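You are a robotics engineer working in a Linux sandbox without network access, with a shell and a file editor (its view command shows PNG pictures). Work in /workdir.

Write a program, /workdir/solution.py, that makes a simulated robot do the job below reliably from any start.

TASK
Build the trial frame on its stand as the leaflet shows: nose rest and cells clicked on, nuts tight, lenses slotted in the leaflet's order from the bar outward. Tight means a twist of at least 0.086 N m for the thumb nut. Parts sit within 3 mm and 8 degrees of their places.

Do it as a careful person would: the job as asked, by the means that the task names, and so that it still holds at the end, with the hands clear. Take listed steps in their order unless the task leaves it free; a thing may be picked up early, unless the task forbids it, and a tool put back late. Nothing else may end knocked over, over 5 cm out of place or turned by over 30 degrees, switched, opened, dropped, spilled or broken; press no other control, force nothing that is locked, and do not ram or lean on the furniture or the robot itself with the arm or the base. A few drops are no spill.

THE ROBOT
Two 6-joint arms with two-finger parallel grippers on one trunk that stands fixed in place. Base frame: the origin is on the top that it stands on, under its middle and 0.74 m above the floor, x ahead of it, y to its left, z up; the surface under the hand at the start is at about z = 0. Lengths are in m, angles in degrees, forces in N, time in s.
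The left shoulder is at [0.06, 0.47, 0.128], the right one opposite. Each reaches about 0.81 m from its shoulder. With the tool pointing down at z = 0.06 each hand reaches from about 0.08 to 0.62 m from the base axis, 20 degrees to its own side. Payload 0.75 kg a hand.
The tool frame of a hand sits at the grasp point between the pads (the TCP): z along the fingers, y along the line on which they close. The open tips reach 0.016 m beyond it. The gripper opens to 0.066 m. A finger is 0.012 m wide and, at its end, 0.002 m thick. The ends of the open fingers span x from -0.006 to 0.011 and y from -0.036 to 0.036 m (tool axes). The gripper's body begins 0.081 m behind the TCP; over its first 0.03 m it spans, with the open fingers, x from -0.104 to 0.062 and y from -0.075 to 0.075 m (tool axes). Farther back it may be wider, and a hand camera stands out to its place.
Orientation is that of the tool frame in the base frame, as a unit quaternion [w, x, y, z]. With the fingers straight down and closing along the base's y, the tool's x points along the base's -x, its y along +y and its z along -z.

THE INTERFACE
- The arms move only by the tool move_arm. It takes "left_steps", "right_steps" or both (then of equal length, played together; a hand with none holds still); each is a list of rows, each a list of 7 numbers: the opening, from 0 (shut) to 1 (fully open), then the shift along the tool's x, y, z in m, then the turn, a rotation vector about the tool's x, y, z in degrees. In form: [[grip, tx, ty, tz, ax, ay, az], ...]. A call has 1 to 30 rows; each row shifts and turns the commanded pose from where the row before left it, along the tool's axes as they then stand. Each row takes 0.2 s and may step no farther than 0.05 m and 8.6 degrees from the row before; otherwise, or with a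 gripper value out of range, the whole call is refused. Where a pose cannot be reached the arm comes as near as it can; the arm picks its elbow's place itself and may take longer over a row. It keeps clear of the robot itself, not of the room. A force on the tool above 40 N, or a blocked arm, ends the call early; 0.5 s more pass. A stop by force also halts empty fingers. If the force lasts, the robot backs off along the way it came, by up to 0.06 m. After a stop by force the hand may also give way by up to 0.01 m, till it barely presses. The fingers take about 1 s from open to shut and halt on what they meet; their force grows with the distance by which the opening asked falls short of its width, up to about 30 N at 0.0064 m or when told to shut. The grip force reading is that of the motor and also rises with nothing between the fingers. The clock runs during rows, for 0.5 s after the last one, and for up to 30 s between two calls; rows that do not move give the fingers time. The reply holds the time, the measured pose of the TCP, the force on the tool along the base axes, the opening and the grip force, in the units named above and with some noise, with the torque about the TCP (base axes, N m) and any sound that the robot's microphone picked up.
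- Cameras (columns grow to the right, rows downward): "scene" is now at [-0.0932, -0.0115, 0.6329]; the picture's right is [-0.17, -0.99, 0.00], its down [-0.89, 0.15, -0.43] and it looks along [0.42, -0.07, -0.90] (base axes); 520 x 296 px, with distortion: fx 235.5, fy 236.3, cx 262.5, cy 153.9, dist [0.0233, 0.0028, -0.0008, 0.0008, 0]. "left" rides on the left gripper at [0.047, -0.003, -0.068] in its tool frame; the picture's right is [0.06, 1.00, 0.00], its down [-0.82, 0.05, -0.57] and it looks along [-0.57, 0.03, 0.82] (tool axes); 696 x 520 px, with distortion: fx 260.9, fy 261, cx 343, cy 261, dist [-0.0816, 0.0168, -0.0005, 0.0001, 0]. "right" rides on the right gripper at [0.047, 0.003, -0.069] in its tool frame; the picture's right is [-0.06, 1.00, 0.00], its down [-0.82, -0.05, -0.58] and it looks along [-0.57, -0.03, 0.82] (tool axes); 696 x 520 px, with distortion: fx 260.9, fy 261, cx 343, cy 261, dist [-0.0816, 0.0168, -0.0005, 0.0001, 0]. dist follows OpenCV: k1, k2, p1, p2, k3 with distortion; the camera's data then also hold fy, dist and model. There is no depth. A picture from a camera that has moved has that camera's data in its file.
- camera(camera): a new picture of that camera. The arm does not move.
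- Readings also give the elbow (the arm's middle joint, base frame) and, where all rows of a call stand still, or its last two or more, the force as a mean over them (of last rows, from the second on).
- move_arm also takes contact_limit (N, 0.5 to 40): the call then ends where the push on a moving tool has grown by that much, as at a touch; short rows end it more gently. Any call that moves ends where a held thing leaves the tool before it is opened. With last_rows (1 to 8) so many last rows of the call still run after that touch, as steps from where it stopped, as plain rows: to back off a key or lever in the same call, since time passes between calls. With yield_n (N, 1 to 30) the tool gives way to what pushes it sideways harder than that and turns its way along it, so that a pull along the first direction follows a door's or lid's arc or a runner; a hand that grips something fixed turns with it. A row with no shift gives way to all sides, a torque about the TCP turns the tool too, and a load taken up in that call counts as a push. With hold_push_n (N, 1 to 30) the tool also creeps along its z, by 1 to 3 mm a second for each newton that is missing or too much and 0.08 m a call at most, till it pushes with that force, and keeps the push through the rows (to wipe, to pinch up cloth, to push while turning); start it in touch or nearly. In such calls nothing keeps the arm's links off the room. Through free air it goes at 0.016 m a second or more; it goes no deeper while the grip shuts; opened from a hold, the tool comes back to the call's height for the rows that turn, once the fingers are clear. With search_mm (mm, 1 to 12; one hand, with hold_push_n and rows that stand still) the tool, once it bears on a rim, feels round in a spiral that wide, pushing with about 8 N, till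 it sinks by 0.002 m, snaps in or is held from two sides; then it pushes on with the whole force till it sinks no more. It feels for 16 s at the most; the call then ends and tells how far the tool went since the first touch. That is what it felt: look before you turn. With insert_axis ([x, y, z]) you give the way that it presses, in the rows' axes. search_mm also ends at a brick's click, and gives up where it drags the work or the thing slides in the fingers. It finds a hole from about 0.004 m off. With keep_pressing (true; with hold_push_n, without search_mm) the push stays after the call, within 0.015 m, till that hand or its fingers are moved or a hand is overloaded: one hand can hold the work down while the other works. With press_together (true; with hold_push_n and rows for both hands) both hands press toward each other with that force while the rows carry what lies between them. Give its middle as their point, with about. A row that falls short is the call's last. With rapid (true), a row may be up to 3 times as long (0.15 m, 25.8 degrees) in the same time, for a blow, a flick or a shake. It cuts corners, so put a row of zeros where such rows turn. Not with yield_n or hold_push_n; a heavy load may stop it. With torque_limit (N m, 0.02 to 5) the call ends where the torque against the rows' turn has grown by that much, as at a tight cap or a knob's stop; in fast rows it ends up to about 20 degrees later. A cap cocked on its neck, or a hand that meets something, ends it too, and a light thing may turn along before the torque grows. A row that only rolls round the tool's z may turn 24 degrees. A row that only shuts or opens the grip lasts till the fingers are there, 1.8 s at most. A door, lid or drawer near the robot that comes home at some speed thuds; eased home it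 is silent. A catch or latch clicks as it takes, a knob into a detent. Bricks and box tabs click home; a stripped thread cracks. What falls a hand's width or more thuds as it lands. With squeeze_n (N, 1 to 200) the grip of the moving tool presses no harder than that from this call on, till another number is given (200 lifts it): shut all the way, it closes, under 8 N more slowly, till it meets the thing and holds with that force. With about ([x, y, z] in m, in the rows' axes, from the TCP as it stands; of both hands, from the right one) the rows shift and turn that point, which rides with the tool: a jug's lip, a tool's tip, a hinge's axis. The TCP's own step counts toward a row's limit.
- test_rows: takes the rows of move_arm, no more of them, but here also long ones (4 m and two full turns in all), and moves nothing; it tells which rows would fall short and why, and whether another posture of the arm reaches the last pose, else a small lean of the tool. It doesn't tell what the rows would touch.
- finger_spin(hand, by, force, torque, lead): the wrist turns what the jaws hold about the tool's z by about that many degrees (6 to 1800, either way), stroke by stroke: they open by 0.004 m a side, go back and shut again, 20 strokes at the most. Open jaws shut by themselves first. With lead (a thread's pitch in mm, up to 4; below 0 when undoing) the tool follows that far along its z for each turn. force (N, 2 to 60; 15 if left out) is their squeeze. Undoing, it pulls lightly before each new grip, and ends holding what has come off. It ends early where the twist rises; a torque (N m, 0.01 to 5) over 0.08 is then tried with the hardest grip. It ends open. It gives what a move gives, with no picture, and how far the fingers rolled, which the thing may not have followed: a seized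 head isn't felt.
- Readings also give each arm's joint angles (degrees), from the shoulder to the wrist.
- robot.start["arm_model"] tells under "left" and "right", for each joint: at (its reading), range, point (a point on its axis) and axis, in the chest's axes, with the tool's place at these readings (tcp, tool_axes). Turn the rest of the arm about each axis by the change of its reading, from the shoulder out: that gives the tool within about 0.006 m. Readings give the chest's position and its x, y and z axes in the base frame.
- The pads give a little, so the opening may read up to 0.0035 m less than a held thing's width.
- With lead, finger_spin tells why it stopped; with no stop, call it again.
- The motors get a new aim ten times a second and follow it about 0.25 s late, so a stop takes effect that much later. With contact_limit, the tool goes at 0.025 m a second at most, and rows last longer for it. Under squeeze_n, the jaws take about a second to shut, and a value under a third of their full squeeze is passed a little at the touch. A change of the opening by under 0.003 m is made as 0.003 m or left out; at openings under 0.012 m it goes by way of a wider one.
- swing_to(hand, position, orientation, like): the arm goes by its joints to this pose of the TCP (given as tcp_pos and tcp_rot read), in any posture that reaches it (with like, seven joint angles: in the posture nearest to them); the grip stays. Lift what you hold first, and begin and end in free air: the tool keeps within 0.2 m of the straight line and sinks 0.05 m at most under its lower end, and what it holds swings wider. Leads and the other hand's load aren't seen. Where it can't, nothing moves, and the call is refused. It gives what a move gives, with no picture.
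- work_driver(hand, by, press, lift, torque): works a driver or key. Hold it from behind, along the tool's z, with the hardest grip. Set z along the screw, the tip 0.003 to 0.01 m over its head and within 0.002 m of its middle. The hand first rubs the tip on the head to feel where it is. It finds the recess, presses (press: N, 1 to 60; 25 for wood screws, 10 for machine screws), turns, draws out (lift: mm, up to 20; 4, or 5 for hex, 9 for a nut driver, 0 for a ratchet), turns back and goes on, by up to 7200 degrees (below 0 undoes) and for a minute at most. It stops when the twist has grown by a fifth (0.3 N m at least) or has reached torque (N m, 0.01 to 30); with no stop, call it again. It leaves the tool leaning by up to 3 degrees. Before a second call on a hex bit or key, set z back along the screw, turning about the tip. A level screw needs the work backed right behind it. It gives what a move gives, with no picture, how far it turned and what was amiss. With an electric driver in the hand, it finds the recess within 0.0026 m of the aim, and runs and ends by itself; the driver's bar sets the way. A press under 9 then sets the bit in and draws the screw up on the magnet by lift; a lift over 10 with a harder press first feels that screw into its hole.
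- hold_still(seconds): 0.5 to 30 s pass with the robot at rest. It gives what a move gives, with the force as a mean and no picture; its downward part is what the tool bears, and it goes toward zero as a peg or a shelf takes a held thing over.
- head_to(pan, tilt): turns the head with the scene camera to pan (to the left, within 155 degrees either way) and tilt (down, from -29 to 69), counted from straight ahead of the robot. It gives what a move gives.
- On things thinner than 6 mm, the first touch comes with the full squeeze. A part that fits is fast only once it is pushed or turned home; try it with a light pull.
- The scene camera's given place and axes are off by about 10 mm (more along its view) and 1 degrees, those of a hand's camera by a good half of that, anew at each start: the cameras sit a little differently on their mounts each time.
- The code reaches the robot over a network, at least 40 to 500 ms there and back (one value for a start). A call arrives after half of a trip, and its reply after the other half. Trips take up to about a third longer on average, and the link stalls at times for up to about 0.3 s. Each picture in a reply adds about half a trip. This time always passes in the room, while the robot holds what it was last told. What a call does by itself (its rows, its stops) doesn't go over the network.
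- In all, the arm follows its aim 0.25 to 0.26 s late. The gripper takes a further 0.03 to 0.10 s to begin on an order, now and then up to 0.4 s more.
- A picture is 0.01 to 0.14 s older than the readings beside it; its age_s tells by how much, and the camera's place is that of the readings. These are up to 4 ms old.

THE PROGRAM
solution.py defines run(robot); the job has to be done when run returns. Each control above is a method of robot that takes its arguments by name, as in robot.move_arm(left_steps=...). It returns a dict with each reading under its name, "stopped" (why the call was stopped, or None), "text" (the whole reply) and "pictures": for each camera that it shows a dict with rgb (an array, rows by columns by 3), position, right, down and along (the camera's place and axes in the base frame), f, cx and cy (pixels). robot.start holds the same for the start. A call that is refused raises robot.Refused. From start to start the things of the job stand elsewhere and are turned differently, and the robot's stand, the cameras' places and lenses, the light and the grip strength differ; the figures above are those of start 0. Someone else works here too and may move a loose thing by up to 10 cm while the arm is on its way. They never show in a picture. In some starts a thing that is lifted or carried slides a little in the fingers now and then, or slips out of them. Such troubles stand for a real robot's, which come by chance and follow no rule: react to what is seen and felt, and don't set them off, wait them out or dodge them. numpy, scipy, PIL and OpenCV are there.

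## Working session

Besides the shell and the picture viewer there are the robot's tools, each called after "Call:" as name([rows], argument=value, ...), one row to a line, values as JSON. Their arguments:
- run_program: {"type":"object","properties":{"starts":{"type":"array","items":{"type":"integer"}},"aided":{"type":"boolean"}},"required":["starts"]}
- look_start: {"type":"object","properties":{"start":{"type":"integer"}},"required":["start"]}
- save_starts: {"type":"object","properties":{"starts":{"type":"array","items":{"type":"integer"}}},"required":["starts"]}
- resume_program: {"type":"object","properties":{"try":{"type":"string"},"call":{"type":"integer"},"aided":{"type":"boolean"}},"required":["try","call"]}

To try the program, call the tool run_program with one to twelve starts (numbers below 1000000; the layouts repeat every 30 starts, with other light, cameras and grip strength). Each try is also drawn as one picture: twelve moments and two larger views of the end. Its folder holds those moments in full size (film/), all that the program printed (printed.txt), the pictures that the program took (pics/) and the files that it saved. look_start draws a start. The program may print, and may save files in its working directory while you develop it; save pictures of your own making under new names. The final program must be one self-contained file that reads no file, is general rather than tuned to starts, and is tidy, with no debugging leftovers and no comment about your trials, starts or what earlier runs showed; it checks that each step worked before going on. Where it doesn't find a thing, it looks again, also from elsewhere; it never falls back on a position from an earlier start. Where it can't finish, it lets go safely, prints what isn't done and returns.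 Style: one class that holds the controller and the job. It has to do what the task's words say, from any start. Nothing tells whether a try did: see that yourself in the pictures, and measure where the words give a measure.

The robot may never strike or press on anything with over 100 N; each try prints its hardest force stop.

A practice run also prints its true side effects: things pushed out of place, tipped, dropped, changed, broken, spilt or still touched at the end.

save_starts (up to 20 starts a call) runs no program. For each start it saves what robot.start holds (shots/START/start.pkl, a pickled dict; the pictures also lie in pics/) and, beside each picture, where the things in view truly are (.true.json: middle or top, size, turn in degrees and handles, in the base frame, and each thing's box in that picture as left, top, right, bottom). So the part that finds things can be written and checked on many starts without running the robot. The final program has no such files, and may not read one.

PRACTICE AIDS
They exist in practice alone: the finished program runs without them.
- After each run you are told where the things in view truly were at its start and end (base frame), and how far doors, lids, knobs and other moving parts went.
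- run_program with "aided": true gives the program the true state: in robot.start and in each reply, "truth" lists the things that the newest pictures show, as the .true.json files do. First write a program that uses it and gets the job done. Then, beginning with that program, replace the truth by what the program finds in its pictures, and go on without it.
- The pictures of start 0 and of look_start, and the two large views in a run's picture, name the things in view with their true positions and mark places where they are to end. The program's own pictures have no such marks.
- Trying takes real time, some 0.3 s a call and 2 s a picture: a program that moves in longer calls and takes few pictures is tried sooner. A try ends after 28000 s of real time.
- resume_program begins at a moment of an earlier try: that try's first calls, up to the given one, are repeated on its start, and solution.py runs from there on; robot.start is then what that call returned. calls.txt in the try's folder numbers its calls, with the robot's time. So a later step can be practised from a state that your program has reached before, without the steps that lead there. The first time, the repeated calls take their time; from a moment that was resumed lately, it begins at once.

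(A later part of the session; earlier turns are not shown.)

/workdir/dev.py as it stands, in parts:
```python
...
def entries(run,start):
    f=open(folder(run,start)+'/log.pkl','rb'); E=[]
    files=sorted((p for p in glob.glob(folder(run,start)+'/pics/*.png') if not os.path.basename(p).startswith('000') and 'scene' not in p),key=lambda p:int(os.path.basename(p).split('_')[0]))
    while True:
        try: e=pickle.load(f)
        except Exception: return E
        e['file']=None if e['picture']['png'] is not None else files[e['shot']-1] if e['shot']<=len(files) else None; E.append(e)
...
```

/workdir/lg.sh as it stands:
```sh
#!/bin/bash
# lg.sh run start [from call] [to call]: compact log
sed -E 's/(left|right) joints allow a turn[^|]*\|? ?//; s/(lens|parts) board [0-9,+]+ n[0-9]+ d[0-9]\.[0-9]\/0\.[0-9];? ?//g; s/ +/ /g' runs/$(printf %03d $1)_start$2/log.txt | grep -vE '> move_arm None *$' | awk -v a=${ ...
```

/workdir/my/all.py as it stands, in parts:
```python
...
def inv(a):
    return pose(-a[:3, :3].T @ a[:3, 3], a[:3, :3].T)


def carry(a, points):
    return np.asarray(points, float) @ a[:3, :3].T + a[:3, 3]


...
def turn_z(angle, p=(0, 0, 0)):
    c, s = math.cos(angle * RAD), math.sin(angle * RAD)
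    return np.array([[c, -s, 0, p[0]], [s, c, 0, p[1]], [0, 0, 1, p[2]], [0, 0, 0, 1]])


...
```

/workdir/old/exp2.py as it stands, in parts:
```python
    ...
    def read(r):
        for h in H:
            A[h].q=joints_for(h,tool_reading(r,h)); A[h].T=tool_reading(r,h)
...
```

```bash
cd /workdir && cat src/k_hands.py
```

```text
    # -- Handling the parts ----------------------------------------------------------------------

    def hover(self, arm, tool):
        """Travel to straight above a pose, with the hand and its load over the top of things."""
        height = max(30, CEILING - 10 - carry(tool, self.extent(arm))[:, 2].min())
        self.travel(arm, self.posture(arm, lifted(tool, height)))

    def glide(self, arm, tool, pace=12.0):
        self.follow(arm, self.line_to(arm, tool), pace)

    def back_off(self, arm, direction, distance):
        """Move away from something, first along the fingers if they are empty, whatever the commanded pose is."""
        first = self.place_of(arm) @ pose((0, 0, 0 if arm.load else -10))
        self.move(arm, self.line_to(arm, first, pose((distance - 10 * (not arm.load)) * direction) @ first), 10, learn=False)

    def see(self, arm, thing, *others):
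        """Look at a part or a plate that has to show, and to be where it was; so has the hand's load."""
        def middle(node):
            return inv(self.place_of(arm)) @ self.place_of(node) @ pose(node.shape.middle)

        before = {node: middle(node) for node in (thing, arm.load) if node}
        view = self.look(arm, thing, *others)
        for node, was in before.items():
            # The fingers' opening vouches for a lens, which is seen edge on, and for a part that shows poorly.
            felt = node is arm.load and (node.kind == 'lens' or node.reviews) and abs(arm.opening - arm.bite) < 0.7
            if not felt and not any(seen is node or seen.parent is node for seen in view.seen):
                node.examined = False
                raise Setback(f'the {node.name} does not show')
            shift, turn = np.linalg.norm(np.split(gap(middle(node), was), 2), axis=1)
            if shift > 12 or (turn > 12 and node.kind != 'nut'):
                raise Setback(f'the {node.name} has moved')
        return view

    def approach(self, arm, target, along, keys, things, tolerance, aside=np.zeros(3), start=16):
        """Bring the tool exactly to a pose from a little way off, looking on the way. The target gives that pose."""
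        def before(distance, share=0):
            return pose(share * aside - distance * along) @ target()

        for attempt in range(4):
            trim = arm.trim if attempt else np.zeros(6)
            away = gap(target(), self.place_of(arm))[:3] @ along
            self.follow(arm, self.line_to(arm, before(max(start, away - 12), 1), before(start, 1)), 10)
            arm.trim = trim
            for distance in range(start - 6, 15, -6):
                self.check(arm, self.inch(arm, before(distance, 1), keys.mean(0), along))
            if attempt == 0:
                self.see(arm, *things)
            for distance, share in (12, 0.3), (8.5, 0), (5.5, 0), (2.5, 0), (0, 0):
                self.check(arm, self.inch(arm, before(distance, share), keys.mean(0), along))
            if arm.load and attempt < 2:
                self.see(arm, *things)
            if np.linalg.norm(self.aside(arm, target(), keys, along), axis=1).max() < tolerance + 0.25 * attempt:
                return
        raise Setback(f'the {arm.name} hand does not come into line')

    def lower(self, arm, tool, key, depth, up=EZ):
        """Go on down to some depth below a pose, or till the hand bears on something or a clip snaps.

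        Gives how high above the pose the key point of the tool stays.
        """
        def height(place):
            return (carry(place, key) - carry(tool, key)) @ up

        asked, here = height(links(arm.name, arm.wanted, arm.errors)[-1]), height(self.place_of(arm))
        free, self.touched = arm.force, True
        while here > 0.4 - depth and asked > here - 9 and 'snap' not in self.heard:
            asked -= np.clip(here + depth, 0.8, 3)
            stopped = self.inch(arm, pose(asked * up) @ tool, key, -up)
            last, here = here, height(self.place_of(arm))
            self.note('lower', float(asked), float(here), arm.force, FrameBuilder.aside(self, arm, tool, key[None], up)[0])
            if stopped or ((arm.force - free) @ up > 6 and last - here < 0.8):
                break
        return here

    def press(self, arm, key, most, travel):
        """Press straight down ever harder, till a clip snaps or the hand has sunk by some way or slides aside."""
        start, lead = carry(self.place_of(arm), key), yielding(arm.name, arm.q, key, -EZ)
        rest = arm.q + drag(arm.q, np.sign(lead) * (0, 1, 1, 0, 0, 0)) + arm.bias[1]
        for push in range(4, 70, 4):
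            shift = carry(self.place_of(arm), key) - start
            self.note('press', shift, float(arm.force[2]))
            if ('snap' in self.heard or not arm.sure or arm.force[2] > most
                    or shift[2] < -travel or np.linalg.norm(shift[:2]) > 2.5):
                break
            self.send(arm, [rest + push * lead])

    def take_hold(self, arm, thing, grasp):
        """Shut the fingers on a part, which they turn and centre between them."""
        self.set_grip(arm, 0)
        if not max(0.8, grasp.width - 4.5) < arm.opening < grasp.width + 1.5:
            raise Setback(f'the {thing.name} is not between the fingers as it should be')
        local, pinch = inv(self.place_of(arm)) @ self.place_of(thing), carry(grasp.tool, BITE)
        axis = local[:3, :3] @ grasp.tool[:3, 1]
        turned = rot(unit(np.cross(axis, EY)) * angle_between(axis, EY)) @ local[:3, :3]
        local = pose(carry(local, pinch) * (1, 0, 1), turned) @ pose(-pinch)
        self.put(thing, arm, self.place_of(arm) @ local, 'held')
        self.loosen(thing, (1, 0.4, 1, 1, 3, 1.5))
        arm.load, arm.bite = thing, arm.opening
        thing.width, thing.examined, thing.reviews = grasp.width, True, 0
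        for rider in self.riders(thing):
            rider.examined = False

    def let_go(self, arm, opening):
        self.relax(arm)
        arm.load = None
        self.set_grip(arm, opening)
        self.back_off(arm, EZ, 35)

    def pick(self, arm, thing, grasp, turn, opening):
        def target():
            return self.place_of(thing) @ grasp.tool

        self.lay(thing, self.place_of(thing) @ turn)
        thing.failed.append((arm, grasp))
        arm.grip = opening / 66
        self.hover(arm, target())
        self.see(arm, thing)
        points = self.obstacles(thing, target()[:3, 3])
        narrow = [z for z in range(16, 60, 6) if self.clearance(points, lifted(target(), z), opening, opening) < 4]
        self.approach(arm, lambda: lifted(target(), 2), -EZ, BITE[None], [thing], 1.2, start=max([4, *narrow]) + 12)
        thing.examined = False
        # Where the fingertips have to come close to the top that the part lies on, they feel for that top.
        spare = self.headroom(target(), opening)
        if self.lower(arm, target(), BITE, 3 if spare < 1 else 0) > 3:
            raise Setback(f'the fingers do not get down beside the {thing.name}')
        self.relax(arm)
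        self.take_hold(arm, thing, grasp)
        self.back_off(arm, EZ, 25)
        self.see(arm, thing)
        thing.failed.pop()

    def hand_over(self, thing, grasp, place):
        giver = thing.parent
        taker = self.other(giver)

        def target():
            return self.place_of(thing) @ grasp.tool

        self.travel(giver, joints_for(giver.name, place @ inv(thing.local), giver.errors))
        self.loosen(thing, CARRIED)
        self.see(giver, thing)
        taker.grip = min(66, grasp.width + 12) / 66
        self.travel(taker, joints_for(taker.name, target() @ pose((0, 0, -STAND_OFF)), taker.errors), beside=True)
        width = thing.width
        try:
            self.see(taker, thing)
            self.glide(taker, target() @ pose((0, 0, -40)))
            self.see(taker, thing)
            self.approach(taker, target, target()[:3, 2], BITE[None], [thing], 1.2)
            self.take_hold(taker, thing, grasp)
        except Setback:
            thing.failed.append((taker, grasp))
            self.set_grip(taker, grasp.width + 12)
            self.back_off(taker, -self.place_of(taker)[:3, 2], STAND_OFF / 2)
            raise
        giver.load = None
        self.set_grip(giver, width + 10)
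        self.back_off(giver, -self.place_of(giver)[:3, 2], STAND_OFF)
        self.see(taker, thing)

    def lay_down(self, arm, thing, place):
        """Put a part down on the bench, to take it anew."""
        def target():
            return place @ inv(thing.local)

        self.hover(arm, target())
        self.loosen(thing, CARRIED)
        self.see(arm, thing)
        self.glide(arm, lifted(target(), 9))
        self.lower(arm, target(), BITE, 4)
        self.lay(thing, place)
        self.let_go(arm, thing.width + 12)
        thing.examined = thing in self.look(arm, thing).seen

    def set_aside(self, arm):
        """Put down on a bare spot, by feel, what a hand holds in a way that is not known or of no use."""
        thing = arm.load
        self.over_bare_spot(arm)
        tool = lifted(self.place_of(arm), 19 - self.place_of(arm)[2, 3])
        self.glide(arm, lifted(tool, min(2 * thing.shape.radius, CEILING - 30)))
        self.lower(arm, tool, BITE, 0)
        self.lose(thing)
        self.let_go(arm, thing.width + 20)

    # -- Fitting the parts -----------------------------------------------------------------------

    def see_seat(self, arm, thing):
        """Look at the place where a part goes. The bar is free to roll a little in its pockets."""
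        bar = self.parts[0]
        if thing is bar:
            self.see(arm, self.stand)
            return
        self.loosen(bar, (0.1, 0.2, 0, 1.5, 0, 0))
        view = self.see(arm, self.stand, thing.base, bar, thing)
        sound = self.seated(bar) if bar in view.seen else self.fit(view, bar).count < 200
        if self.touched and not sound:
            bar.examined = self.touched = False
            raise Setback('the bar is not as it was')

    def rises(self, thing, place=None):
        """How high each of the spots on top of a part stands above where it belongs."""
        tops, place = SEATS[thing.kind].tops, self.place_of(thing) if place is None else place
        return (carry(inv(self.goal_of(thing)) @ place, tops) - tops)[:, 2]

    def height_of(self, thing):
        """How high a part stands on its seat: a nut by the turns that it has left, any other by its looks."""
        return thing.run * NUT_LEAD if thing.kind == 'nut' else self.rises(thing).max()

    def seated(self, thing, place=None):
        shift, turn = self.misfit(thing, self.place_of(thing) if place is None else place)
        return np.linalg.norm(shift) < 2.6 and turn < 7 and self.rises(thing, place).max() < 2.4

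    def expect_seated(self, thing, height):
        self.put(thing, thing.base, self.goal_of(thing) @ pose(height * EZ), 'placed')
        self.loosen(thing, SEATS[thing.kind].play)

    def insert(self, arm, thing, offset, opening):
        """Bring the part in the hand onto its seat, or to an offset from that, and let it go."""
        seat, beside = SEATS[thing.kind], DITHER[thing.misses % len(DITHER)]
        entry, (_, back, up) = seat.entry - offset[2, 3], self.goal_of(thing)[:3, :3].T
        hemmed_in = any(part.base is thing.base and part.state == 'placed' and part.goal[1, 3] < thing.goal[1, 3]
                        for part in self.parts)
        behind = back * (0 if hemmed_in else seat.behind)

        def target(height=0.0):
            return self.goal_of(thing) @ pose((*beside, height)) @ offset @ inv(thing.local)

        self.hover(arm, pose(behind) @ target(entry))
        self.loosen(thing, CARRIED)
        self.see_seat(arm, thing)
        keys = carry(thing.local, seat.keys)
        self.approach(arm, lambda: target(entry + 1.5), -up, keys, [self.stand, thing.base], 0.8, behind)
        height = self.lower(arm, target(), keys.mean(0), 0 if seat.drop else 3, up)
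        if thing.kind == 'nut':
            self.feel_for_stud(arm, thing, target, height)
        elif height > seat.catch and 'snap' not in self.heard:
            thing.misses += 1
            raise Setback(f'the {thing.name} does not go in')
        over_seat = np.linalg.norm(carry(inv(thing.local), BITE)[:2]) < 5
        if thing.kind in CLIPS and over_seat and angle_between(self.place_of(arm)[:3, 2], -EZ) < 20:
            self.press(arm, carry(thing.local, (0, 0, 0)), 24, 3.5)
        thing.done = thing.kind in CLIPS and 'snap' in self.heard
        thing.fitted, thing.run, thing.pushes = True, NUT_RUN, 0
        self.expect_seated(thing, 0 if thing.done else seat.left)
        self.let_go(arm, opening)
        self.check_fit(arm, thing)

    def feel_for_stud(self, arm, nut, target, height):
        """If a nut has not sunk as far as it should, try it a little aside, till it sinks.

        It is never drawn back up: once its thread has caught, the whole frame would come along.
        """
        key, axes, first = nut.local[:3, 3], self.goal_of(nut)[:3, :3], height
        for beside in PROBES if abs(first - SEATS['nut'].left) > 1.9 else ():
            shift = pose(axes[:, :2] @ beside)
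            self.relax(arm)
            for lift in 2, 2.5, 1:
                self.check(arm, self.inch(arm, shift @ target(first + lift), key, -axes[:, 2]))
            if self.lower(arm, shift @ target(first - 4), key, 1, axes[:, 2]) < 1.8:
                break

    def check_fit(self, arm, thing):
        """See how a part sits once the hand has left it; where that is not plain, it is left to be examined."""
        shows = thing in self.look(arm, thing.base, thing).seen
        self.note('sits', shows, *self.misfit(thing, self.place_of(thing)), self.rises(thing))
        if thing.kind in FASTENED:
            thing.examined = thing.done or (shows and self.in_seat(thing, self.place_of(thing)))
        else:
            thing.done = thing.done or (shows and self.seated(thing))
            thing.examined = thing.done and (thing.kind != 'side arm' or thing.pushes > 0)

    def come_down_on(self, thing, spot, key, opening, turns, upright=1, stop=3):
        """Bring a point of an empty hand to just above a spot of a part that is on its seat."""
        arm, local = self.stance(thing, spot, key, opening, turns, upright)

        def target(height=0.0):
            return self.goal_of(thing) @ pose((height + self.height_of(thing)) * EZ) @ local

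        arm.grip = opening / 66
        self.hover(arm, target())
        self.see_seat(arm, thing)
        self.approach(arm, lambda: target(stop), -EZ, key[None], [self.stand, thing.base, thing], 0.8)
        return arm, target()

    def push_home(self, thing):
        """Press a part down with the shut fingers, each time a little harder."""
        rises = self.rises(thing)
        arm, tool = self.come_down_on(thing, SEATS[thing.kind].tops[rises.argmax()], TIP, 0, ANY_WAY)
        rise = self.height_of(thing)
        rise += self.lower(arm, tool, TIP, rise + 3.5)
        thing.pushes += 1
        thing.done = abs(rise) < 2.4 and np.sum(rises > 2.4) < 2
        if thing.kind in CLIPS:
            self.press(arm, TIP, 29 + 4 * thing.pushes, rise + 3)
            thing.done = 'snap' in self.heard or (thing.done and thing.pushes > 3)
        self.expect_seated(thing, 0 if thing.done else np.clip(rise, 0, 8))
        self.relax(arm)
        self.back_off(arm, EZ, 35)
        self.check_fit(arm, thing)

    def reseat(self, bar):
        """Put an end of the bar that has ridden up on its pocket back in, without lifting the other end."""
        spot = np.array([-52, 52])[self.rises(bar).argmax()], 0, -4
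        arm, tool = self.come_down_on(bar, spot, BITE, 32, [(0, 0, 0), (180, 0, 0)], stop=0)
        along = self.misfit(bar, self.place_of(bar))[0][0] * self.goal_of(bar)[:3, 0]
        tool, rise = pose(-along) @ tool, self.height_of(bar)
        bar.pushes += 1
        for opening in 20, 12, 5:
            self.set_grip(arm, opening)
        for lift in 1, 1:
            self.check(arm, self.inch(arm, lifted(tool, lift), BITE, -EZ))
        self.lower(arm, tool, BITE, rise + 1)
        self.expect_seated(bar, 0)
        self.let_go(arm, 24)
        self.check_fit(arm, bar)
        for rider in self.riders(bar):
            rider.examined = rider.examined and rider.kind != 'side arm'

    def right_side_arm(self, thing):
        """Set right a side arm that has its nut on. If it is out of its fork, the nut is undone some turns first."""
        if self.misfit(thing, self.place_of(thing))[1] < 5:
            self.push_home(thing)
        elif thing.nut.run < 900:
            thing.examined = False
            self.spin(thing.nut, -1200, NUT_WIDTH - 5)
        else:
            self.swing_back(thing)

    def swing_back(self, thing):
        """Tip up a side arm that has swung round its stud, and bring it back over the wall of its fork."""
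        swung, pinch = inv(self.goal_of(thing)) @ self.place_of(thing), (0, 55, 5.5)
        (pitch, _, angle), spot = rotvec(swung), carry(swung, pinch) - self.height_of(thing) * EZ
        arm, tool = self.come_down_on(thing, spot, BITE, 26, [(angle - 90, 0, 0), (angle + 90, 0, 0)], stop=0)
        self.set_grip(arm, 5)
        stages = [(1, tip) for tip in np.linspace(pitch, 13, 8)[1:]] + [(share, 13) for share in (0.99, 0.7, 0.4, 0.1, 0)]
        for share, tip in stages + [(0, 10), (0, 7), (0, 4), (0, 2)]:
            at = carry(self.goal_of(thing) @ turn_z(share * angle) @ pose(turn=tip * EX), pinch)
            axes = rot((share - 1) * angle * EZ) @ tool[:3, :3]
            self.check(arm, self.inch(arm, pose(at, axes) @ pose(-BITE), BITE, EZ * (share == 1)))
        self.expect_seated(thing, 0)
        self.let_go(arm, 22)
        thing.examined, thing.impasses = False, thing.impasses + 1

    def straighten(self, cell, slots):
        """Stand the tabs of two lenses in a cell upright, by closing the fingers loosely on them from both sides."""
        spot = 0, np.mean([SLOTS[slot] for slot in slots]), -3.7
        arm, _ = self.come_down_on(cell, spot, TIP, 54, ALONG, stop=0)
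        for opening in 42, 30, 21, 15.5, 30, 41:
            self.set_grip(arm, opening)
        self.back_off(arm, EZ, 35)

    def surround(self, nut, key):
        """Bring the open fingers down around a nut; gives the arm, its pose and how far it can roll back and forth.

        A push along the bar would lever the bar's other end out of its pocket. So the fingers close
        across the bar, a little inward of the nut, and the strokes are short.
        """
        def clear(angle):
            q = arm.q - SIDE[arm.name] * angle * np.eye(6)[5]
            return abs(q[5]) < 160 and self.hand_gap(arm, q, NUT_WIDTH + 10) > 0

        arm, tool = self.come_down_on(nut, (-0.5 * np.sign(nut.goal[0, 3]), 0, 5.5), key, NUT_WIDTH + 10, ACROSS, 4)
        self.lower(arm, tool, key, 0)
        arm.way = np.zeros(6)
        self.keep_station(arm, tool)
        back, forth = (max([0, *itertools.takewhile(clear, range(5 * way, 40 * way, 5 * way))], key=abs)
                       for way in (-1, 1))
        if forth - back < 25:
            raise Setback(f'there is no room to turn the {nut.name}')
        return arm, tool, back, forth

    def keep_station(self, arm, tool):
        """Lean the joints' aims against the way that a rolling hand has crept from its pose."""
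        self.note('station', carry(self.place_of(arm), 16 * EZ) - carry(tool, 16 * EZ))
        q = self.posture(arm, tool)
        arm.way = np.clip(0.8 * arm.way + 0.5 * (q - arm.q), -0.5, 0.5)
        self.send(arm, [np.r_[(q + drag(q, arm.way) + arm.offset)[:5], arm.aim[5]]])

    def leave_nut(self, arm, nut):
        self.set_grip(arm, NUT_WIDTH + 10)
        self.expect_seated(nut, self.height_of(nut))
        self.back_off(arm, EZ, 25)
        self.check_fit(arm, nut)

    def spin(self, nut, angle, grip):
        """Run a nut down its stud by an angle, or back up, stroke by stroke."""
        arm, tool, back, forth = self.surround(nut, np.array([0.3, 0, 16]))
        count = math.ceil(abs(angle) / (forth - back))
        stroke, nut.done = angle // count, False
        self.roll(arm, (NUT_WIDTH + 10, back if angle > 0 else forth))
        for k in range(count):
            self.keep_station(arm, lifted(tool, -k * stroke * NUT_LEAD))
            nut.run -= stroke
            self.roll(arm, (grip, stroke), (grip, 0), (NUT_WIDTH + 8, -stroke))
        self.leave_nut(arm, nut)

    def tighten(self, nut):
        """Turn a nut on in small steps with the hardest grip, till the wrist feels that it is tight."""
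        arm, tool, back, forth = self.surround(nut, np.array([1.7, 0, 16]))
        back, twists = max(back, -30), [0.0] * 8
        count = (min(forth, 30) - back) // 3
        for k in range(4 * count):
            if k % count == 0:
                self.roll(arm, (NUT_WIDTH + 10, -3 * count if k else back))
                self.keep_station(arm, tool)
            self.roll(arm, (0, 3))
            if not NUT_WIDTH - 4 < arm.opening < NUT_WIDTH + 2:
                nut.examined = False
                raise Setback(f'the {nut.name} is not between the fingers')
            twists.append(-arm.torque @ links(arm.name, arm.q)[-1][:3, 2] - WRIST_FRICTION)
            nut.done = np.mean(twists[-3:]) > 1.4 * TIGHT or np.mean(twists[-8:]) > TIGHT
            if nut.done:
                break
        self.note('twists', len(twists) - 8, ' '.join(f'{t * 100:.0f}' for t in twists[8:]), arm.force)
        self.leave_nut(arm, nut)
```

```bash
cd /workdir && for s in 97 77 84 81 80 82; do echo "== $s"; ./ev.sh 35 $s | grep -E "PICK|SETBACK" | grep -iE "lens|SETB" | head -14 | cut -c1-150; done; cat c.sh ev.sh
```

```text
== 97
== 77
== 84
== 81
== 80
== 82
#!/bin/bash
# c.sh run start from to [width]: very compact log
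W=${5:-140} ./lg.sh $1 $2 $3 $4 | grep -vE "PLAN|RECOVER|PARK|None stops so far|None (left|right) hand out of reach" | sed -E 's/stand [0-9,]+ n[0-9]+ d[0-4]\.[0-9.\/]+; ?//; s/^c[0-9]+ +(lower|press|aside)/\1/; s/\[0\. 0\. 0\. 0\. 0\. 0\.\] //; s/ -?0\. ?\]/]/g' | awk '/^(lower|press|aside)/{printf "%s; ",$0; next} {print}'
#!/bin/bash
# ev.sh run start [from to]: one-line event list
./lg.sh $1 $2 $3 $4 | grep -E "^c[0-9]+ +([A-Z_]{4,}|twists|>)|^[A-Za-z]*Error|^ *File" | grep -vE "PLAN|RECOVER|PARK|SEARCH|snap *$|None stops so far|None (left|right) hand out of reach" | sed -E 's/ grasp.*//; s/ ?\[.*//; s/(PICK|INSERT|LAY_DOWN) (l|r)(eft|ight) /\1 \2 /; s/SETBACK the /!/; s/left /L/g; s/right /R/g; s/side arm/arm/; s/nose rest/nose/; s/ lens//; s/EXAMINE/ex/; s/INSERT/ins/; s/PICK/pk/; s/PUSH_HOME/push/; s/SPIN/run/; s/HAND_OVER/ho/; s/LAY_DOWN/lay/; s/TIGHTEN/tight/; s/STRAIGHTEN/str/; s/(twists [0-9]+).* ([-0-9]+ [-0-9]+ [-0-9]+)$/\1:\2/' | cut -c1-90 | awk '{if($2=="pk"||$2=="ex"||$2=="run"||$2=="tight"||$2=="twists"||$2=="LOSE"||$2=="FIND"){$1=""}; printf "%s;", $0}' | cut -c1-${M:-2500}; echo
```

```bash
cd /workdir && python v.py 35 97 146 147 148 149 && cat v.py
```

```text
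146 bar [-1  0  0] y0 t0; side arm [-71   1   0] y0 t0; side arm [69  1  0] y0 t0; red lens [-35 -13 -36] y0 t8; black lens [ 28 -13 -36] y-1 t14; yellow lens [-35 -19 -36] y0 t6; blue lens [ 29 -19 -36] y-1 t6; nose rest [-1  0  0] y1 t0; cell [-32   1   0] y0 t0; nut [69  1  4] y150 t0; cell [31  0  0] y-1 t0; nut [-71   0   4] y74 t0
147 bar [-1  0  0] y0 t0; side arm [-71   1   0] y0 t0; side arm [69  1  0] y0 t0; red lens [-35 -13 -36] y0 t8; black lens [ 28 -13 -36] y-1 t14; yellow lens [-35 -19 -36] y0 t6; blue lens [ 29 -19 -36] y-1 t6; nose rest [-1  0  0] y1 t0; cell [-32   1   0] y0 t0; nut [69  1  4] y150 t0; cell [31  0  0] y-1 t0; nut [-71   0   4] y74 t0
148 bar [-1  0  0] y0 t0; side arm [-71   1   0] y0 t0; side arm [69  1  0] y0 t0; red lens [-35 -13 -36] y0 t8; black lens [ 28 -13 -36] y-1 t14; yellow lens [-35 -19 -36] y0 t6; blue lens [ 29 -19 -36] y-1 t6; nose rest [-1  0  0] y1 t0; cell [-32   1   0] y0 t0; nut [69  1  4] y150 t0; cell [31  0  0] y-1 t0; nut [-71   0   4] y74 t0
149 bar [-1  0 -1] y0 t1; side arm [-70   1   1] y0 t1; side arm [69  0  1] y-1 t1; red lens [-35 -13 -36] y0 t8; black lens [ 28 -13 -36] y-1 t14; yellow lens [-35 -20 -36] y0 t7; blue lens [ 29 -20 -36] y-1 t6; green lens [-29 -31  54] y3 t1; white lens [36 31 43] y0 t19; nose rest [-1  0  0] y0 t1; cell [-32   0   0] y0 t1; nut [69  0  4] y150 t1; cell [31 -1  0] y-1 t1; nut [-71  -1   4] y74 t1
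# v.py run start shots... : pictures with the models after replaying the look; prints the truth of things on the stand
exec(open('dev.py').read())
run,s=int(sys.argv[1]),int(sys.argv[2]); E={e['shot']:e for e in entries(run,s)}; ims=[]
TN={'bridge bar':'bar','lens cell':'cell','thumb nut':'nut','nose rest':'nose rest','side arm':'side arm','minus sphere lens':'red lens','plus sphere lens':'black lens','minus cylinder lens':'yellow lens','plus cylinder lens':'blue lens','filter lens':'green lens','prism lens':'white lens'}
Z=float(os.environ.get('Z',1.3)); box_=[int(x) for x in os.environ.get('BOX','150,20,550,330').split(',')]
for a in sys.argv[3:]:
    e=E[int(a.rstrip('r'))]; B,arm=restore(e); p=pic(e); v=B.snap(arm,p)
    if a[-1]!='r':
        B.track_plates(v)
        for t in B.parts:
            if t.state in('held','placed'): B.track(v,t)
    items=[] if a[-1]=='r' else [(t.shape,B.place_of(t),B.sight(v,t,B.place_of(t))[1]) for t in B.things if t.state!='unseen' and B.in_view(v,t)>0 and (t in B.parts or os.environ.get('P'))]
    im=draw(p['rgb'],v,items,Z,flip=False); x0,y0,x1,y1=[int(k*Z) for k in box_]; im=np.ascontiguousarray(im[y0:y1,x0:x1][::-1,::-1]); cv2.putText(im,a,(3,14),0,0.5,(255,0,255),1); ims.append(im)
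    T=e['truth'] or []; S=[t for t in T if t['name']=='trial frame stand']
    if S and os.environ.get('T','1')=='1':
        S=turn_z(S[0]['yaw'],np.array(S[0]['centre'])*(1000,1000,0)); o=[]
        for t in T:
            if t['name'] in TN:
                c=carry(inv(S),np.array(t['centre'])*1000)
                if abs(c[0])<100 and abs(c[1])<90: o.append(f"{TN[t['name']]} {(c-SHAPES[TN[t['name']]].middle-(0,-30,76)).round().astype(int)} y{wrap(t['yaw']-yaw_of(S)):.0f} t{t['tilt']}")
        print(a,'; '.join(o))
tile(ims,width=int(os.environ.get('WIDTH',1600)))
```

```bash
cd /workdir && for s in 97 77 84 81 80 82; do echo "== $s"; ./c.sh 35 $s 700 1100 | grep -E "PICK.*lens|SETBACK|opening" | head -18 | cut -c1-110; done
```

```text
== 97
c713 PICK right red lens grasp[ 0. 0. 38.]z[ 0. 0. -1.]y[0. 1.] 26.70
aside [0.3]; lower 0.07 -0.57 [0.4 0.6 2.3] [0. 0.1]; c725 opening 1.90
c757 PICK right black lens grasp[ 0. 0. 38.]z[ 0. 0. -1.]y[ 0. -1.] 26.70
aside [0.8]; lower -0.33 -0.29 [0. 1.1 2.3] [ 0.1 -0.3]; c769 opening 1.70
c789 PICK right yellow lens grasp[ 0. 0. 38.]z[ 0. 0. -1.]y[0. 1.] 26.70
aside [0.5]; lower 0.05 0.06 [-0.6 -0.2 2.5] [0.4 0.1]; c801 opening 1.70
c834 PICK right blue lens grasp[ 0. 0. 38.]z[ 0. 0. -1.]y[0. 1.] 26.70
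aside [0.6]; lower -1.00 -1.29 [0.8 0.7 2.7] [0.3 0.1]; c846 opening 2.10
c872 PICK right green lens grasp[ 0. 0. 38.]z[ 0. 0. -1.]y[ 0. -1.] 26.70
aside [0.1]; lower 0.57 0.41 [0.2 1.1 2.1] [0.3 0.1]; lower -0.23 -1.00 [-0.4 -0.9 0.8] [-0. -0.1]; c885 openi
c889 SETBACK the stand does not show
c897 SETBACK the stand is nowhere to be seen
c903 SETBACK the stand is nowhere to be seen
c909 SETBACK the stand is nowhere to be seen
c915 SETBACK the stand is nowhere to be seen
c921 SETBACK the stand is nowhere to be seen
c927 SETBACK the stand is nowhere to be seen
c933 SETBACK the stand is nowhere to be seen
== 77
c812 PICK right red lens grasp[ 0. 0. 38.]z[ 0. 0. -1.]y[ 0. -1.] 26.70
aside [0.]; lower 0.08 -0.19 [0.9 1.7 3.5] [ 0. -0.1]; c825 opening 1.60
c845 PICK right black lens grasp[ 0. 0. 38.]z[ 0. 0. -1.]y[ 0. -1.] 26.70
aside [0.3]; lower 0.66 0.04 [-1.2 -2.7 1.1] [-0.1 0.1]; c857 opening 1.90
c877 PICK right yellow lens grasp[ 0. 0. 38.]z[ 0. 0. -1.]y[ 0. -1.] 26.70
aside [0.5]; lower 0.02 0.17 [1.4 1. 3.1] [-0.2 -0.7]; c889 opening 1.80
aside [0.2 0.2]; lower 6.64 8.04 [2.7 7.7 1. ] [-0.3 0.4]; lower 3.64 2.81 [1.4 0.5 7.4] [-0.3 2.2]; lower 0.8
c937 PICK right blue lens grasp[ 0. 0. 38.]z[ 0. 0. -1.]y[ 0. -1.] 26.70
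aside [0.4]; lower 0.80 0.80 [2.1 4. 1.5] [-0.4 -0.5]; lower -0.00 -0.11 [ 3. 3.5 -0.9] [0. 0.2]; c950 opening
c970 PICK right green lens grasp[ 0. 0. 38.]z[ 0. 0. -1.]y[ 0. -1.] 26.70
aside [0.2]; lower 0.35 -0.36 [0.5 0.5 2.2] [0.6 0.1]; c982 opening 1.90
c986 SETBACK the stand does not show
c996 SETBACK the stand is nowhere to be seen
c1002 SETBACK the stand is nowhere to be seen
c1008 SETBACK the stand is nowhere to be seen
c1014 SETBACK the stand is nowhere to be seen
c1020 SETBACK the stand is nowhere to be seen
c1026 SETBACK the stand is nowhere to be seen
== 84
c777 PICK right red lens grasp[ 0. 0. 38.]z[ 0. 0. -1.]y[0. 1.] 26.70
aside [0.8]; lower -0.40 -1.52 [-1.2 -0.6 1.5] [0.9 0.8]; c790 opening 2.00
c822 PICK right black lens grasp[ 0. 0. 38.]z[ 0. 0. -1.]y[ 0. -1.] 26.70
aside [1.1]; lower 1.05 0.86 [-2.4 -3.8 1. ] [ 0.2 -0.2]; lower 0.19 0.54 [0.6 1.9 3.1] [-0.3 -0.7]; lower -0.
c863 PICK right yellow lens grasp[ 0. 0. 38.]z[ 0. 0. -1.]y[0. 1.] 26.70
aside [1.]; lower 0.31 0.59 [0.6 1.2 1.9] [-0.2 -0.8]; lower -0.49 -0.64 [ 2.5 3.4 -0.1] [0.4 0.6]; c877 openi
c911 PICK right blue lens grasp[ 0. 0. 38.]z[ 0. 0. -1.]y[ 0. -1.] 26.70
aside [0.7]; lower 0.52 -0.00 [-2.5 -3.6 0.6] [ 0.5 -0.8]; c923 opening 1.60
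c943 PICK right green lens grasp[ 0. 0. 38.]z[ 0. 0. -1.]y[ 0. -1.] 26.70
aside [0.3]; lower 0.73 -0.13 [-0.5 0.4 2. ] [0.3 0.1]; c955 opening 2.20
aside [0.6 0.5]; lower 5.51 10.79 [4.4 8.9 4.4] [-0.5 -1.4 -0.1]; lower 2.51 9.82 [3.1 9.3 5.1] [-0.2 -1.2 -0.
== 81
c731 PICK right red lens grasp[ 0. 0. 38.]z[ 0. 0. -1.]y[0. 1.] 26.70
aside [0.2]; lower 0.41 1.07 [-0.2 0.5 2.7] [-0.3 -0.3]; lower -0.66 -0.48 [2.8 2.7 1.7] [-0.4 0.2]; c744 open
c763 PICK right black lens grasp[ 0. 0. 38.]z[ 0. 0. -1.]y[0. 1.] 26.70
aside [0.6]; lower 0.67 0.14 [1. 1.9 1.4] [-0.1 0.4]; c775 opening 1.80
c796 PICK right yellow lens grasp[ 0. 0. 38.]z[ 0. 0. -1.]y[ 0. -1.] 26.70
aside [0.6]; lower 0.37 -0.07 [1.1 0.6 2. ] [ 0.3 -0.3]; c808 opening 2.20
c834 PICK right blue lens grasp[ 0. 0. 38.]z[ 0. 0. -1.]y[ 0. -1.] 26.70
aside [0.7]; lower 0.29 0.31 [1.1 1.7 1.2] [ 0.3 -0.1]; c846 opening 0.00
c846 SETBACK the blue lens is not between the fingers as it should be
c853 PICK right blue lens grasp[16. 0.]z[-1. 0.]y[0. 1.] 26.70
aside [0.7]; lower -0.81 -0.28 [0.1 0.9 1.8] [0.2 0.3]; c865 opening 1.80
aside [1.2]; aside [1.1]; c887 opening 1.80
c914 PICK right green lens grasp[ 0. 0. 38.]z[ 0. 0. -1.]y[ 0. -1.] 26.70
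aside [0.6]; lower -0.16 -0.27 [-0.1 0.7 1.7] [ 0.6 -0.]; c927 opening 0.00
c927 SETBACK the green lens is not between the fingers as it should be
c934 PICK right green lens grasp[ 0. 0. 38.]z[ 0. 0. -1.]y[0. 1.] 26.70
aside [0.8]; lower 0.03 0.44 [ 0.3 -1.2 3. ] [-1.2 -0.3]; lower -0.77 -0.28 [ 4.2 2.2 -1.5] [-0.8 -0.8]; c947 
c947 SETBACK the green lens is not between the fingers as it should be
== 80
c863 PICK right red lens grasp[ 0. 0. 38.]z[ 0. 0. -1.]y[0. 1.] 26.70
aside [0.2]; lower 0.21 -0.08 [0.8 0.8 2.9] [-0.1 -0.6]; c875 opening 1.90
c894 PICK right black lens grasp[ 0. 0. 38.]z[ 0. 0. -1.]y[0. 1.] 26.70
aside [0.9]; lower 0.84 -0.35 [ 0.3 -0.6 1.2] [-1. 0.3]; c906 opening 1.90
c925 PICK right yellow lens grasp[ 0. 0. 38.]z[ 0. 0. -1.]y[0. 1.] 26.70
aside [0.1]; lower 0.38 1.01 [0.9 0.8 3.3] [-0.3 -0.6]; lower -0.63 -0.60 [1.1 2.5 1.6] [-0.2 -0.4]; c938 open
c958 PICK right blue lens grasp[ 0. 0. 38.]z[ 0. 0. -1.]y[ 0. -1.] 26.70
aside [0.7]; lower 0.85 0.84 [-1.1 -0.4 1.1] [0.2 0.1]; lower 0.01 -2.24 [0.4 1.8 1.7] [-0.8 -0.9]; c971 openi
c1003 PICK right green lens grasp[ 0. 0. 38.]z[ 0. 0. -1.]y[0. 1.] 26.70
aside [0.2]; lower 0.54 0.05 [0.4 0.5 2.4] [0. 0.2]; c1015 opening 1.90
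c1040 PICK right white lens grasp[ 0. 0. 38.]z[ 0. 0. -1.]y[0. 1.] 26.70
aside [0.7]; lower -1.00 -1.22 [0.5 0.9 2.6] [0.1 0.9]; c1054 opening 1.90
== 82
c878 PICK right red lens grasp[ 0. 0. 38.]z[ 0. 0. -1.]y[0. 1.] 26.70
aside [0.7]; lower 0.09 -0.46 [2. 1.9 1.8] [0.2 0.]; c890 opening 1.60
c908 PICK right black lens grasp[ 0. 0. 38.]z[ 0. 0. -1.]y[0. 1.] 26.70
aside [0.6]; lower 1.21 1.18 [-4.1 -5.8 -1. ] [-1. -1.3]; lower 0.03 -0.24 [ 3.5 4.1 -0.5] [0.3 0.3]; c921 ope
c947 PICK right yellow lens grasp[ 0. 0. 38.]z[ 0. 0. -1.]y[0. 1.] 26.70
aside [0.3]; lower 0.59 0.59 [-0.1 1. 2.2] [0.4 0.4]; lower -0.21 -0.37 [-2.5 -0.5 0.6] [-0.1 -0.5]; c960 open
c986 PICK right blue lens grasp[ 0. 0. 38.]z[ 0. 0. -1.]y[0. 1.] 26.70
aside [0.4]; lower 0.16 0.03 [0.6 1.7 2.1] [ 0.1 -0.4]; c998 opening 1.60
c1018 PICK right green lens grasp[ 0. 0. 38.]z[ 0. 0. -1.]y[0. 1.] 26.70
aside [0.3]; lower -0.06 0.05 [1.2 0.7 2.8] [ 0.3 -0.1]; c1030 opening 1.60
c1056 PICK right white lens grasp[ 0. 0. 38.]z[ 0. 0. -1.]y[0. 1.] 26.70
aside [0.7]; lower 0.30 -0.18 [0.5 1.5 2.4] [ 0.3 -0.5]; c1068 opening 1.60
```

```bash
cd /workdir && T=0 BOX=100,0,600,440 Z=1.2 python v.py 35 97 146 147 148r 
```

```text
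(no output)
```

View /workdir/my/a.png

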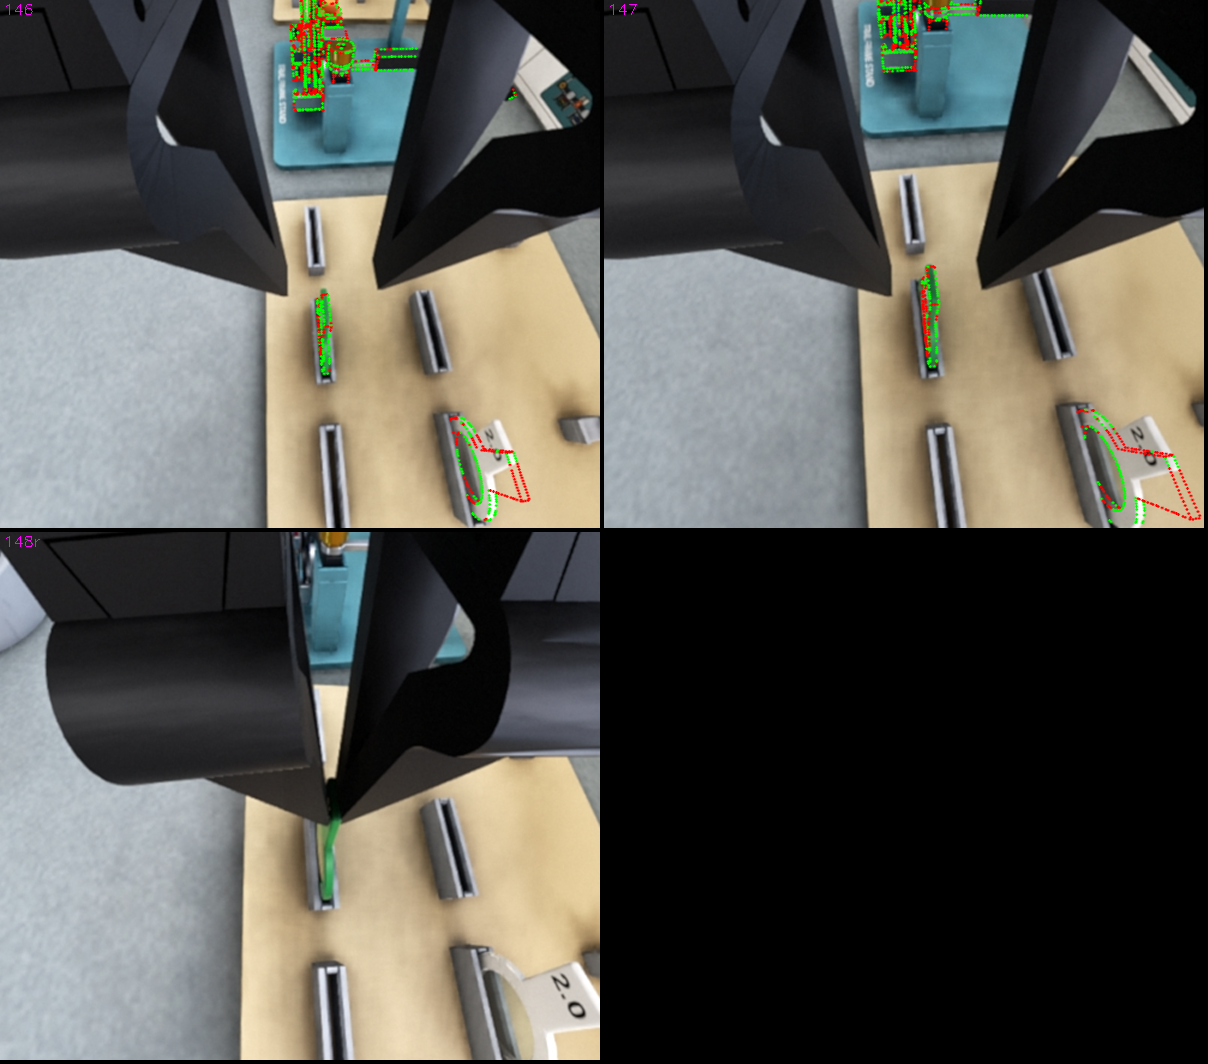

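```bash
cd /workdir && cat > my/q50.py <<'E'
# lenses on the lens board over time (truth)
exec(open('dev.py').read())
TN={'minus sphere lens':'red','plus sphere lens':'black','minus cylinder lens':'yellow','plus cylinder lens':'blue','filter lens':'green','prism lens':'white'}
run=int(sys.argv[1])
for s in sys.argv[2:]:
    print('==',s); last={}
    for e in entries(run,int(s)):
        T=e['truth'] or []; S=[t for t in T if 'board' in t['name'] and 'lens' in t['name']]
        if not S: continue
        b=S[0]; S=turn_z(b['yaw'],np.array(b['centre'])*(1000,1000,0)); o=[]
        for t in T:
            if t['name'] in TN:
                c=carry(inv(S),np.array(t['centre'])*1000)
                if abs(c[0])<100 and abs(c[1])<100 and c[2]<55:
                    if abs(last.get(t['name'],-99)-t['tilt'])>=int(os.environ.get('D',4)): o.append(f"{TN[t['name']]} {c.round(0).astype(int)} t{t['tilt']}"); last[t['name']]=t['tilt']
        if o: print(e['shot'], 't=%d'%e.get('time',0) if 'time' in e else '', '; '.join(o))
E
python my/q50.py 35 97 81 80 | cut -c1-260; python - <<'E'
exec(open('/workdir/dev.py').read())
e=list(entries(35,97))[146]; print(e.keys()); print([t for t in e['truth'] if 'lens' in t['name'] and 'cell' not in t['name']][-3:])
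E
```

```text
== 97
0 t=0 red [-2 -8 38] t4; black [-63 -69  38] t4; yellow [ 60 -67  38] t4; blue [-64  -9  38] t4; green [ -2 -68  38] t4; white [61 -8 38] t4
140 t=1217 white [58 -8 37] t18
142 t=1222 green [ -2 -68  38] t8
149 t=1276 red [-14 -51  51] t8; black [ 48 -51  51] t14
150 t=1286 yellow [-15 -59  51] t8
272 t=1767 blue [ 48 -59  50] t8
== 81
7 t=31 red [-2 -8 38] t4; black [-64 -68  38] t4; yellow [ 60 -69  38] t4; blue [-64  -8  38] t4; green [ -2 -68  38] t4; white [60 -9 38] t4
132 t=1147 blue [-67  -8  42] t11; green [ -4 -68  50] t11
138 t=1190 blue [-51  -9  29] t78; green [  8 -68  36] t32; white [74 -8 29] t78
== 80
3 t=13 red [-2 -7 38] t4; black [-63 -68  38] t4; yellow [ 60 -67  38] t4; blue [-64  -8  38] t4; green [ -1 -68  38] t4; white [60 -8 38] t4
dict_keys(['state', 'picture', 'arm', 'truth', 'time', 'shot', 'where', 'file'])
[{'name': 'filter lens', 'centre': [0.264, -0.21, 0.038], 'size': [0.038, 0.003, 0.06], 'yaw': -88.0, 'tilt': 8, 'foot_top_z': [0.006, 0.07]}, {'name': 'prism lens', 'centre': [0.326, -0.268, 0.037], 'size': [0.038, 0.003, 0.06], 'yaw': -88.0, 'tilt': 18, 'foot_top_z': [0.003, 0.072]}, {'name': 'trial lens board', 'centre': [0.332, -0.21, 0.012], 'size': [0.2, 0.2, 0.024], 'yaw': -88.0, 'tilt': 0, 'foot_top_z': [0.0, 0.024]}]
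```

```bash
cd /workdir && diff old/src_ctx11/k_hands.py src/k_hands.py | head -80; diff old/src_ctx11/f_control.py src/f_control.py; diff old/src_ctx11/a_geom.py src/a_geom.py; ls runs | tr '\n' ' '
```

```text
25,26c25,26
<             # A lens in the hand is seen edge on, if at all; the fingers' opening vouches for it.
<             felt = node is arm.load and node.kind == 'lens' and abs(arm.opening - arm.bite) < 0.7
---
>             # The fingers' opening vouches for a lens, which is seen edge on, and for a part that shows poorly.
>             felt = node is arm.load and (node.kind == 'lens' or node.reviews) and abs(arm.opening - arm.bite) < 0.7
35c35
<     def approach(self, arm, target, along, keys, things, tolerance, aside=np.zeros(3)):
---
>     def approach(self, arm, target, along, keys, things, tolerance, aside=np.zeros(3), start=16):
43c43,46
<             self.follow(arm, self.line_to(arm, before(max(16, away - 12), 1), before(16, 1)), 10)
---
>             self.follow(arm, self.line_to(arm, before(max(start, away - 12), 1), before(start, 1)), 10)
>             arm.trim = trim
>             for distance in range(start - 6, 15, -6):
>                 self.check(arm, self.inch(arm, before(distance, 1), keys.mean(0), along))
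46d48
<             arm.trim = trim
117c119,121
<         self.approach(arm, lambda: lifted(target(), 2), -EZ, BITE[None], [thing], 1.2)
---
>         points = self.obstacles(thing, target()[:3, 3])
>         narrow = [z for z in range(16, 60, 6) if self.clearance(points, lifted(target(), z), opening, opening) < 4]
>         self.approach(arm, lambda: lifted(target(), 2), -EZ, BITE[None], [thing], 1.2, start=max([4, *narrow]) + 12)
175,178c179
<         found = next(filter(None, (self.viewpoint(arm, spot, 150, tilts=(9,)) for spot in self.bare_spots(thing))), None)
<         if found is None:
<             raise Setback(f'there is no room to put the {thing.name} down')
<         self.travel(arm, found[1])
---
>         self.over_bare_spot(arm)
269c270,271
<             thing.examined = thing.done = thing.done or (shows and self.seated(thing))
---
>             thing.done = thing.done or (shows and self.seated(thing))
>             thing.examined = thing.done and (thing.kind != 'side arm' or thing.pushes > 0)
317a320,344
>     def right_side_arm(self, thing):
>         """Set right a side arm that has its nut on. If it is out of its fork, the nut is undone some turns first."""
>         if self.misfit(thing, self.place_of(thing))[1] < 5:
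>             self.push_home(thing)
>         elif thing.nut.run < 900:
>             thing.examined = False
>             self.spin(thing.nut, -1200, NUT_WIDTH - 5)
>         else:
>             self.swing_back(thing)
> 
>     def swing_back(self, thing):
>         """Tip up a side arm that has swung round its stud, and bring it back over the wall of its fork."""
>         swung, pinch = inv(self.goal_of(thing)) @ self.place_of(thing), (0, 55, 5.5)
>         (pitch, _, angle), spot = rotvec(swung), carry(swung, pinch) - self.height_of(thing) * EZ
>         arm, tool = self.come_down_on(thing, spot, BITE, 26, [(angle - 90, 0, 0), (angle + 90, 0, 0)], stop=0)
>         self.set_grip(arm, 5)
>         stages = [(1, tip) for tip in np.linspace(pitch, 13, 8)[1:]] + [(share, 13) for share in (0.99, 0.7, 0.4, 0.1, 0)]
>         for share, tip in stages + [(0, 10), (0, 7), (0, 4), (0, 2)]:
>             at = carry(self.goal_of(thing) @ turn_z(share * angle) @ pose(turn=tip * EX), pinch)
>             axes = rot((share - 1) * angle * EZ) @ tool[:3, :3]
>             self.check(arm, self.inch(arm, pose(at, axes) @ pose(-BITE), BITE, EZ * (share == 1)))
>         self.expect_seated(thing, 0)
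>         self.let_go(arm, 22)
>         thing.examined, thing.impasses = False, thing.impasses + 1
> 
327c354
<         """Bring the open fingers down around a nut; gives the arm, and how far it can roll back and forth there.
---
>         """Bring the open fingers down around a nut; gives the arm, its pose and how far it can roll back and forth.
338c365,366
<         self.relax(arm)
---
>         arm.way = np.zeros(6)
>         self.keep_station(arm, tool)
343c371,378
<         return arm, back, forth
---
>         return arm, tool, back, forth
> 
>     def keep_station(self, arm, tool):
>         """Lean the joints' aims against the way that a rolling hand has crept from its pose."""
>         self.note('station', carry(self.place_of(arm), 16 * EZ) - carry(tool, 16 * EZ))
44c44
<                      last_seen=None, blanks=[], failed=[], run=0,
---
>                      last_seen=None, blanks=[], failed=[], nut=None, run=0,
127,128c127,130
<     a, b = circle(inner, centre, count), circle(outer, centre, count)
<     return [prism([a[i - 1], a[i], b[i], b[i - 1]], span, axis) for i in range(count)]
---
>     """A ring made of wedges; they meet in the middles of its outer faces."""
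>     corners = circle(outer, centre, count)
>     a, b = ((c + np.roll(c, 1, 0)) / 2 for c in (circle(inner, centre, count), corners))
>     return [prism([a[i - 1], a[i], b[i], corners[i - 1], b[i - 1]], span, axis) for i in range(count)]
003_start1 004_start0 005_start0 007_start76 008_start76 009_start166 010_start0 010_start16 010_start26 010_start8 011_start16 011_start5 012_start2 013_start2 013_start5 013_start8 014_start2 015_start2 016_start0 016_start1 016_start2 016_start3 016_start4 016_start5 016_start6 017_start0 017_start1 017_start12 017_start19 017_start2 017_start20 017_start21 017_start24 017_start3 017_start4 017_start6 017_start9 018_start16 018_start2 018_start24 019_start10 019_start106 019_start11 019_start13 019_start136 019_start14 019_start166 019_start46 019_start5 019_start7 019_start76 019_start8 020_start15 020_start17 020_start18 020_start22 020_start23 020_start25 020_start27 020_start28 020_start29 020_start30 020_start42 020_start56 021_start56 022_start31 022_start32 022_start33 022_start34 022_start36 022_start39 022_start47 022_start49 022_start50 022_start51 022_start52 022_start54 023_start36 024_start49 025_start60 025_start65 025_start67 025_start68 025_start70 025_start71 025_start72 025_start73 025_start74 025_start75 025_start78 025_start83 026_start70 027_start70 028_start70 029_start70 030_start61 030_start62 030_start63 030_start64 030_start66 030_start69 030_start79 030_start85 030_start86 030_start87 030_start88 030_start89 031_start89 032_start89 033_start89 034_start89 035_start100 035_start103 035_start118 035_start119 035_start77 035_start80 035_start81 035_start82 035_start84 035_start90 035_start95 035_start97 
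```

```bash
cd /workdir && python my/q50.py 30 85 86 87 61 62 63 64 66 69 | cut -c1-200 | grep -v "red.*black.*yel"; python my/q50.py 35 77 84 82 90 95 100 103 118 119 | cut -c1-200 | grep -v "red.*black.*yel"
```

```text
== 85
== 86
0 t=0 red [-2 -8 38] t4; black [-64 -68  38] t4; blue [-64  -7  38] t4; green [ -2 -68  38] t4; white [60 -8 38] t4
2 t=10 yellow [ 59 -68  38] t4
== 87
== 61
== 62
== 63
== 64
== 66
== 69
== 77
177 t=1456 white [60 -3 51] t10
300 t=1963 blue [ 58 -70  51] t8
303 t=1979 yellow [-26 -75  51] t13
== 84
152 t=1603 white [60 -4 52] t10
== 82
== 90
== 95
== 100
130 t=1222 blue [-57  -8  45] t9; green [  5 -67  42] t8
136 t=1275 blue [-73  -8  31] t70
138 t=1287 white [59 -7 38] t8
== 103
== 118
== 119
```

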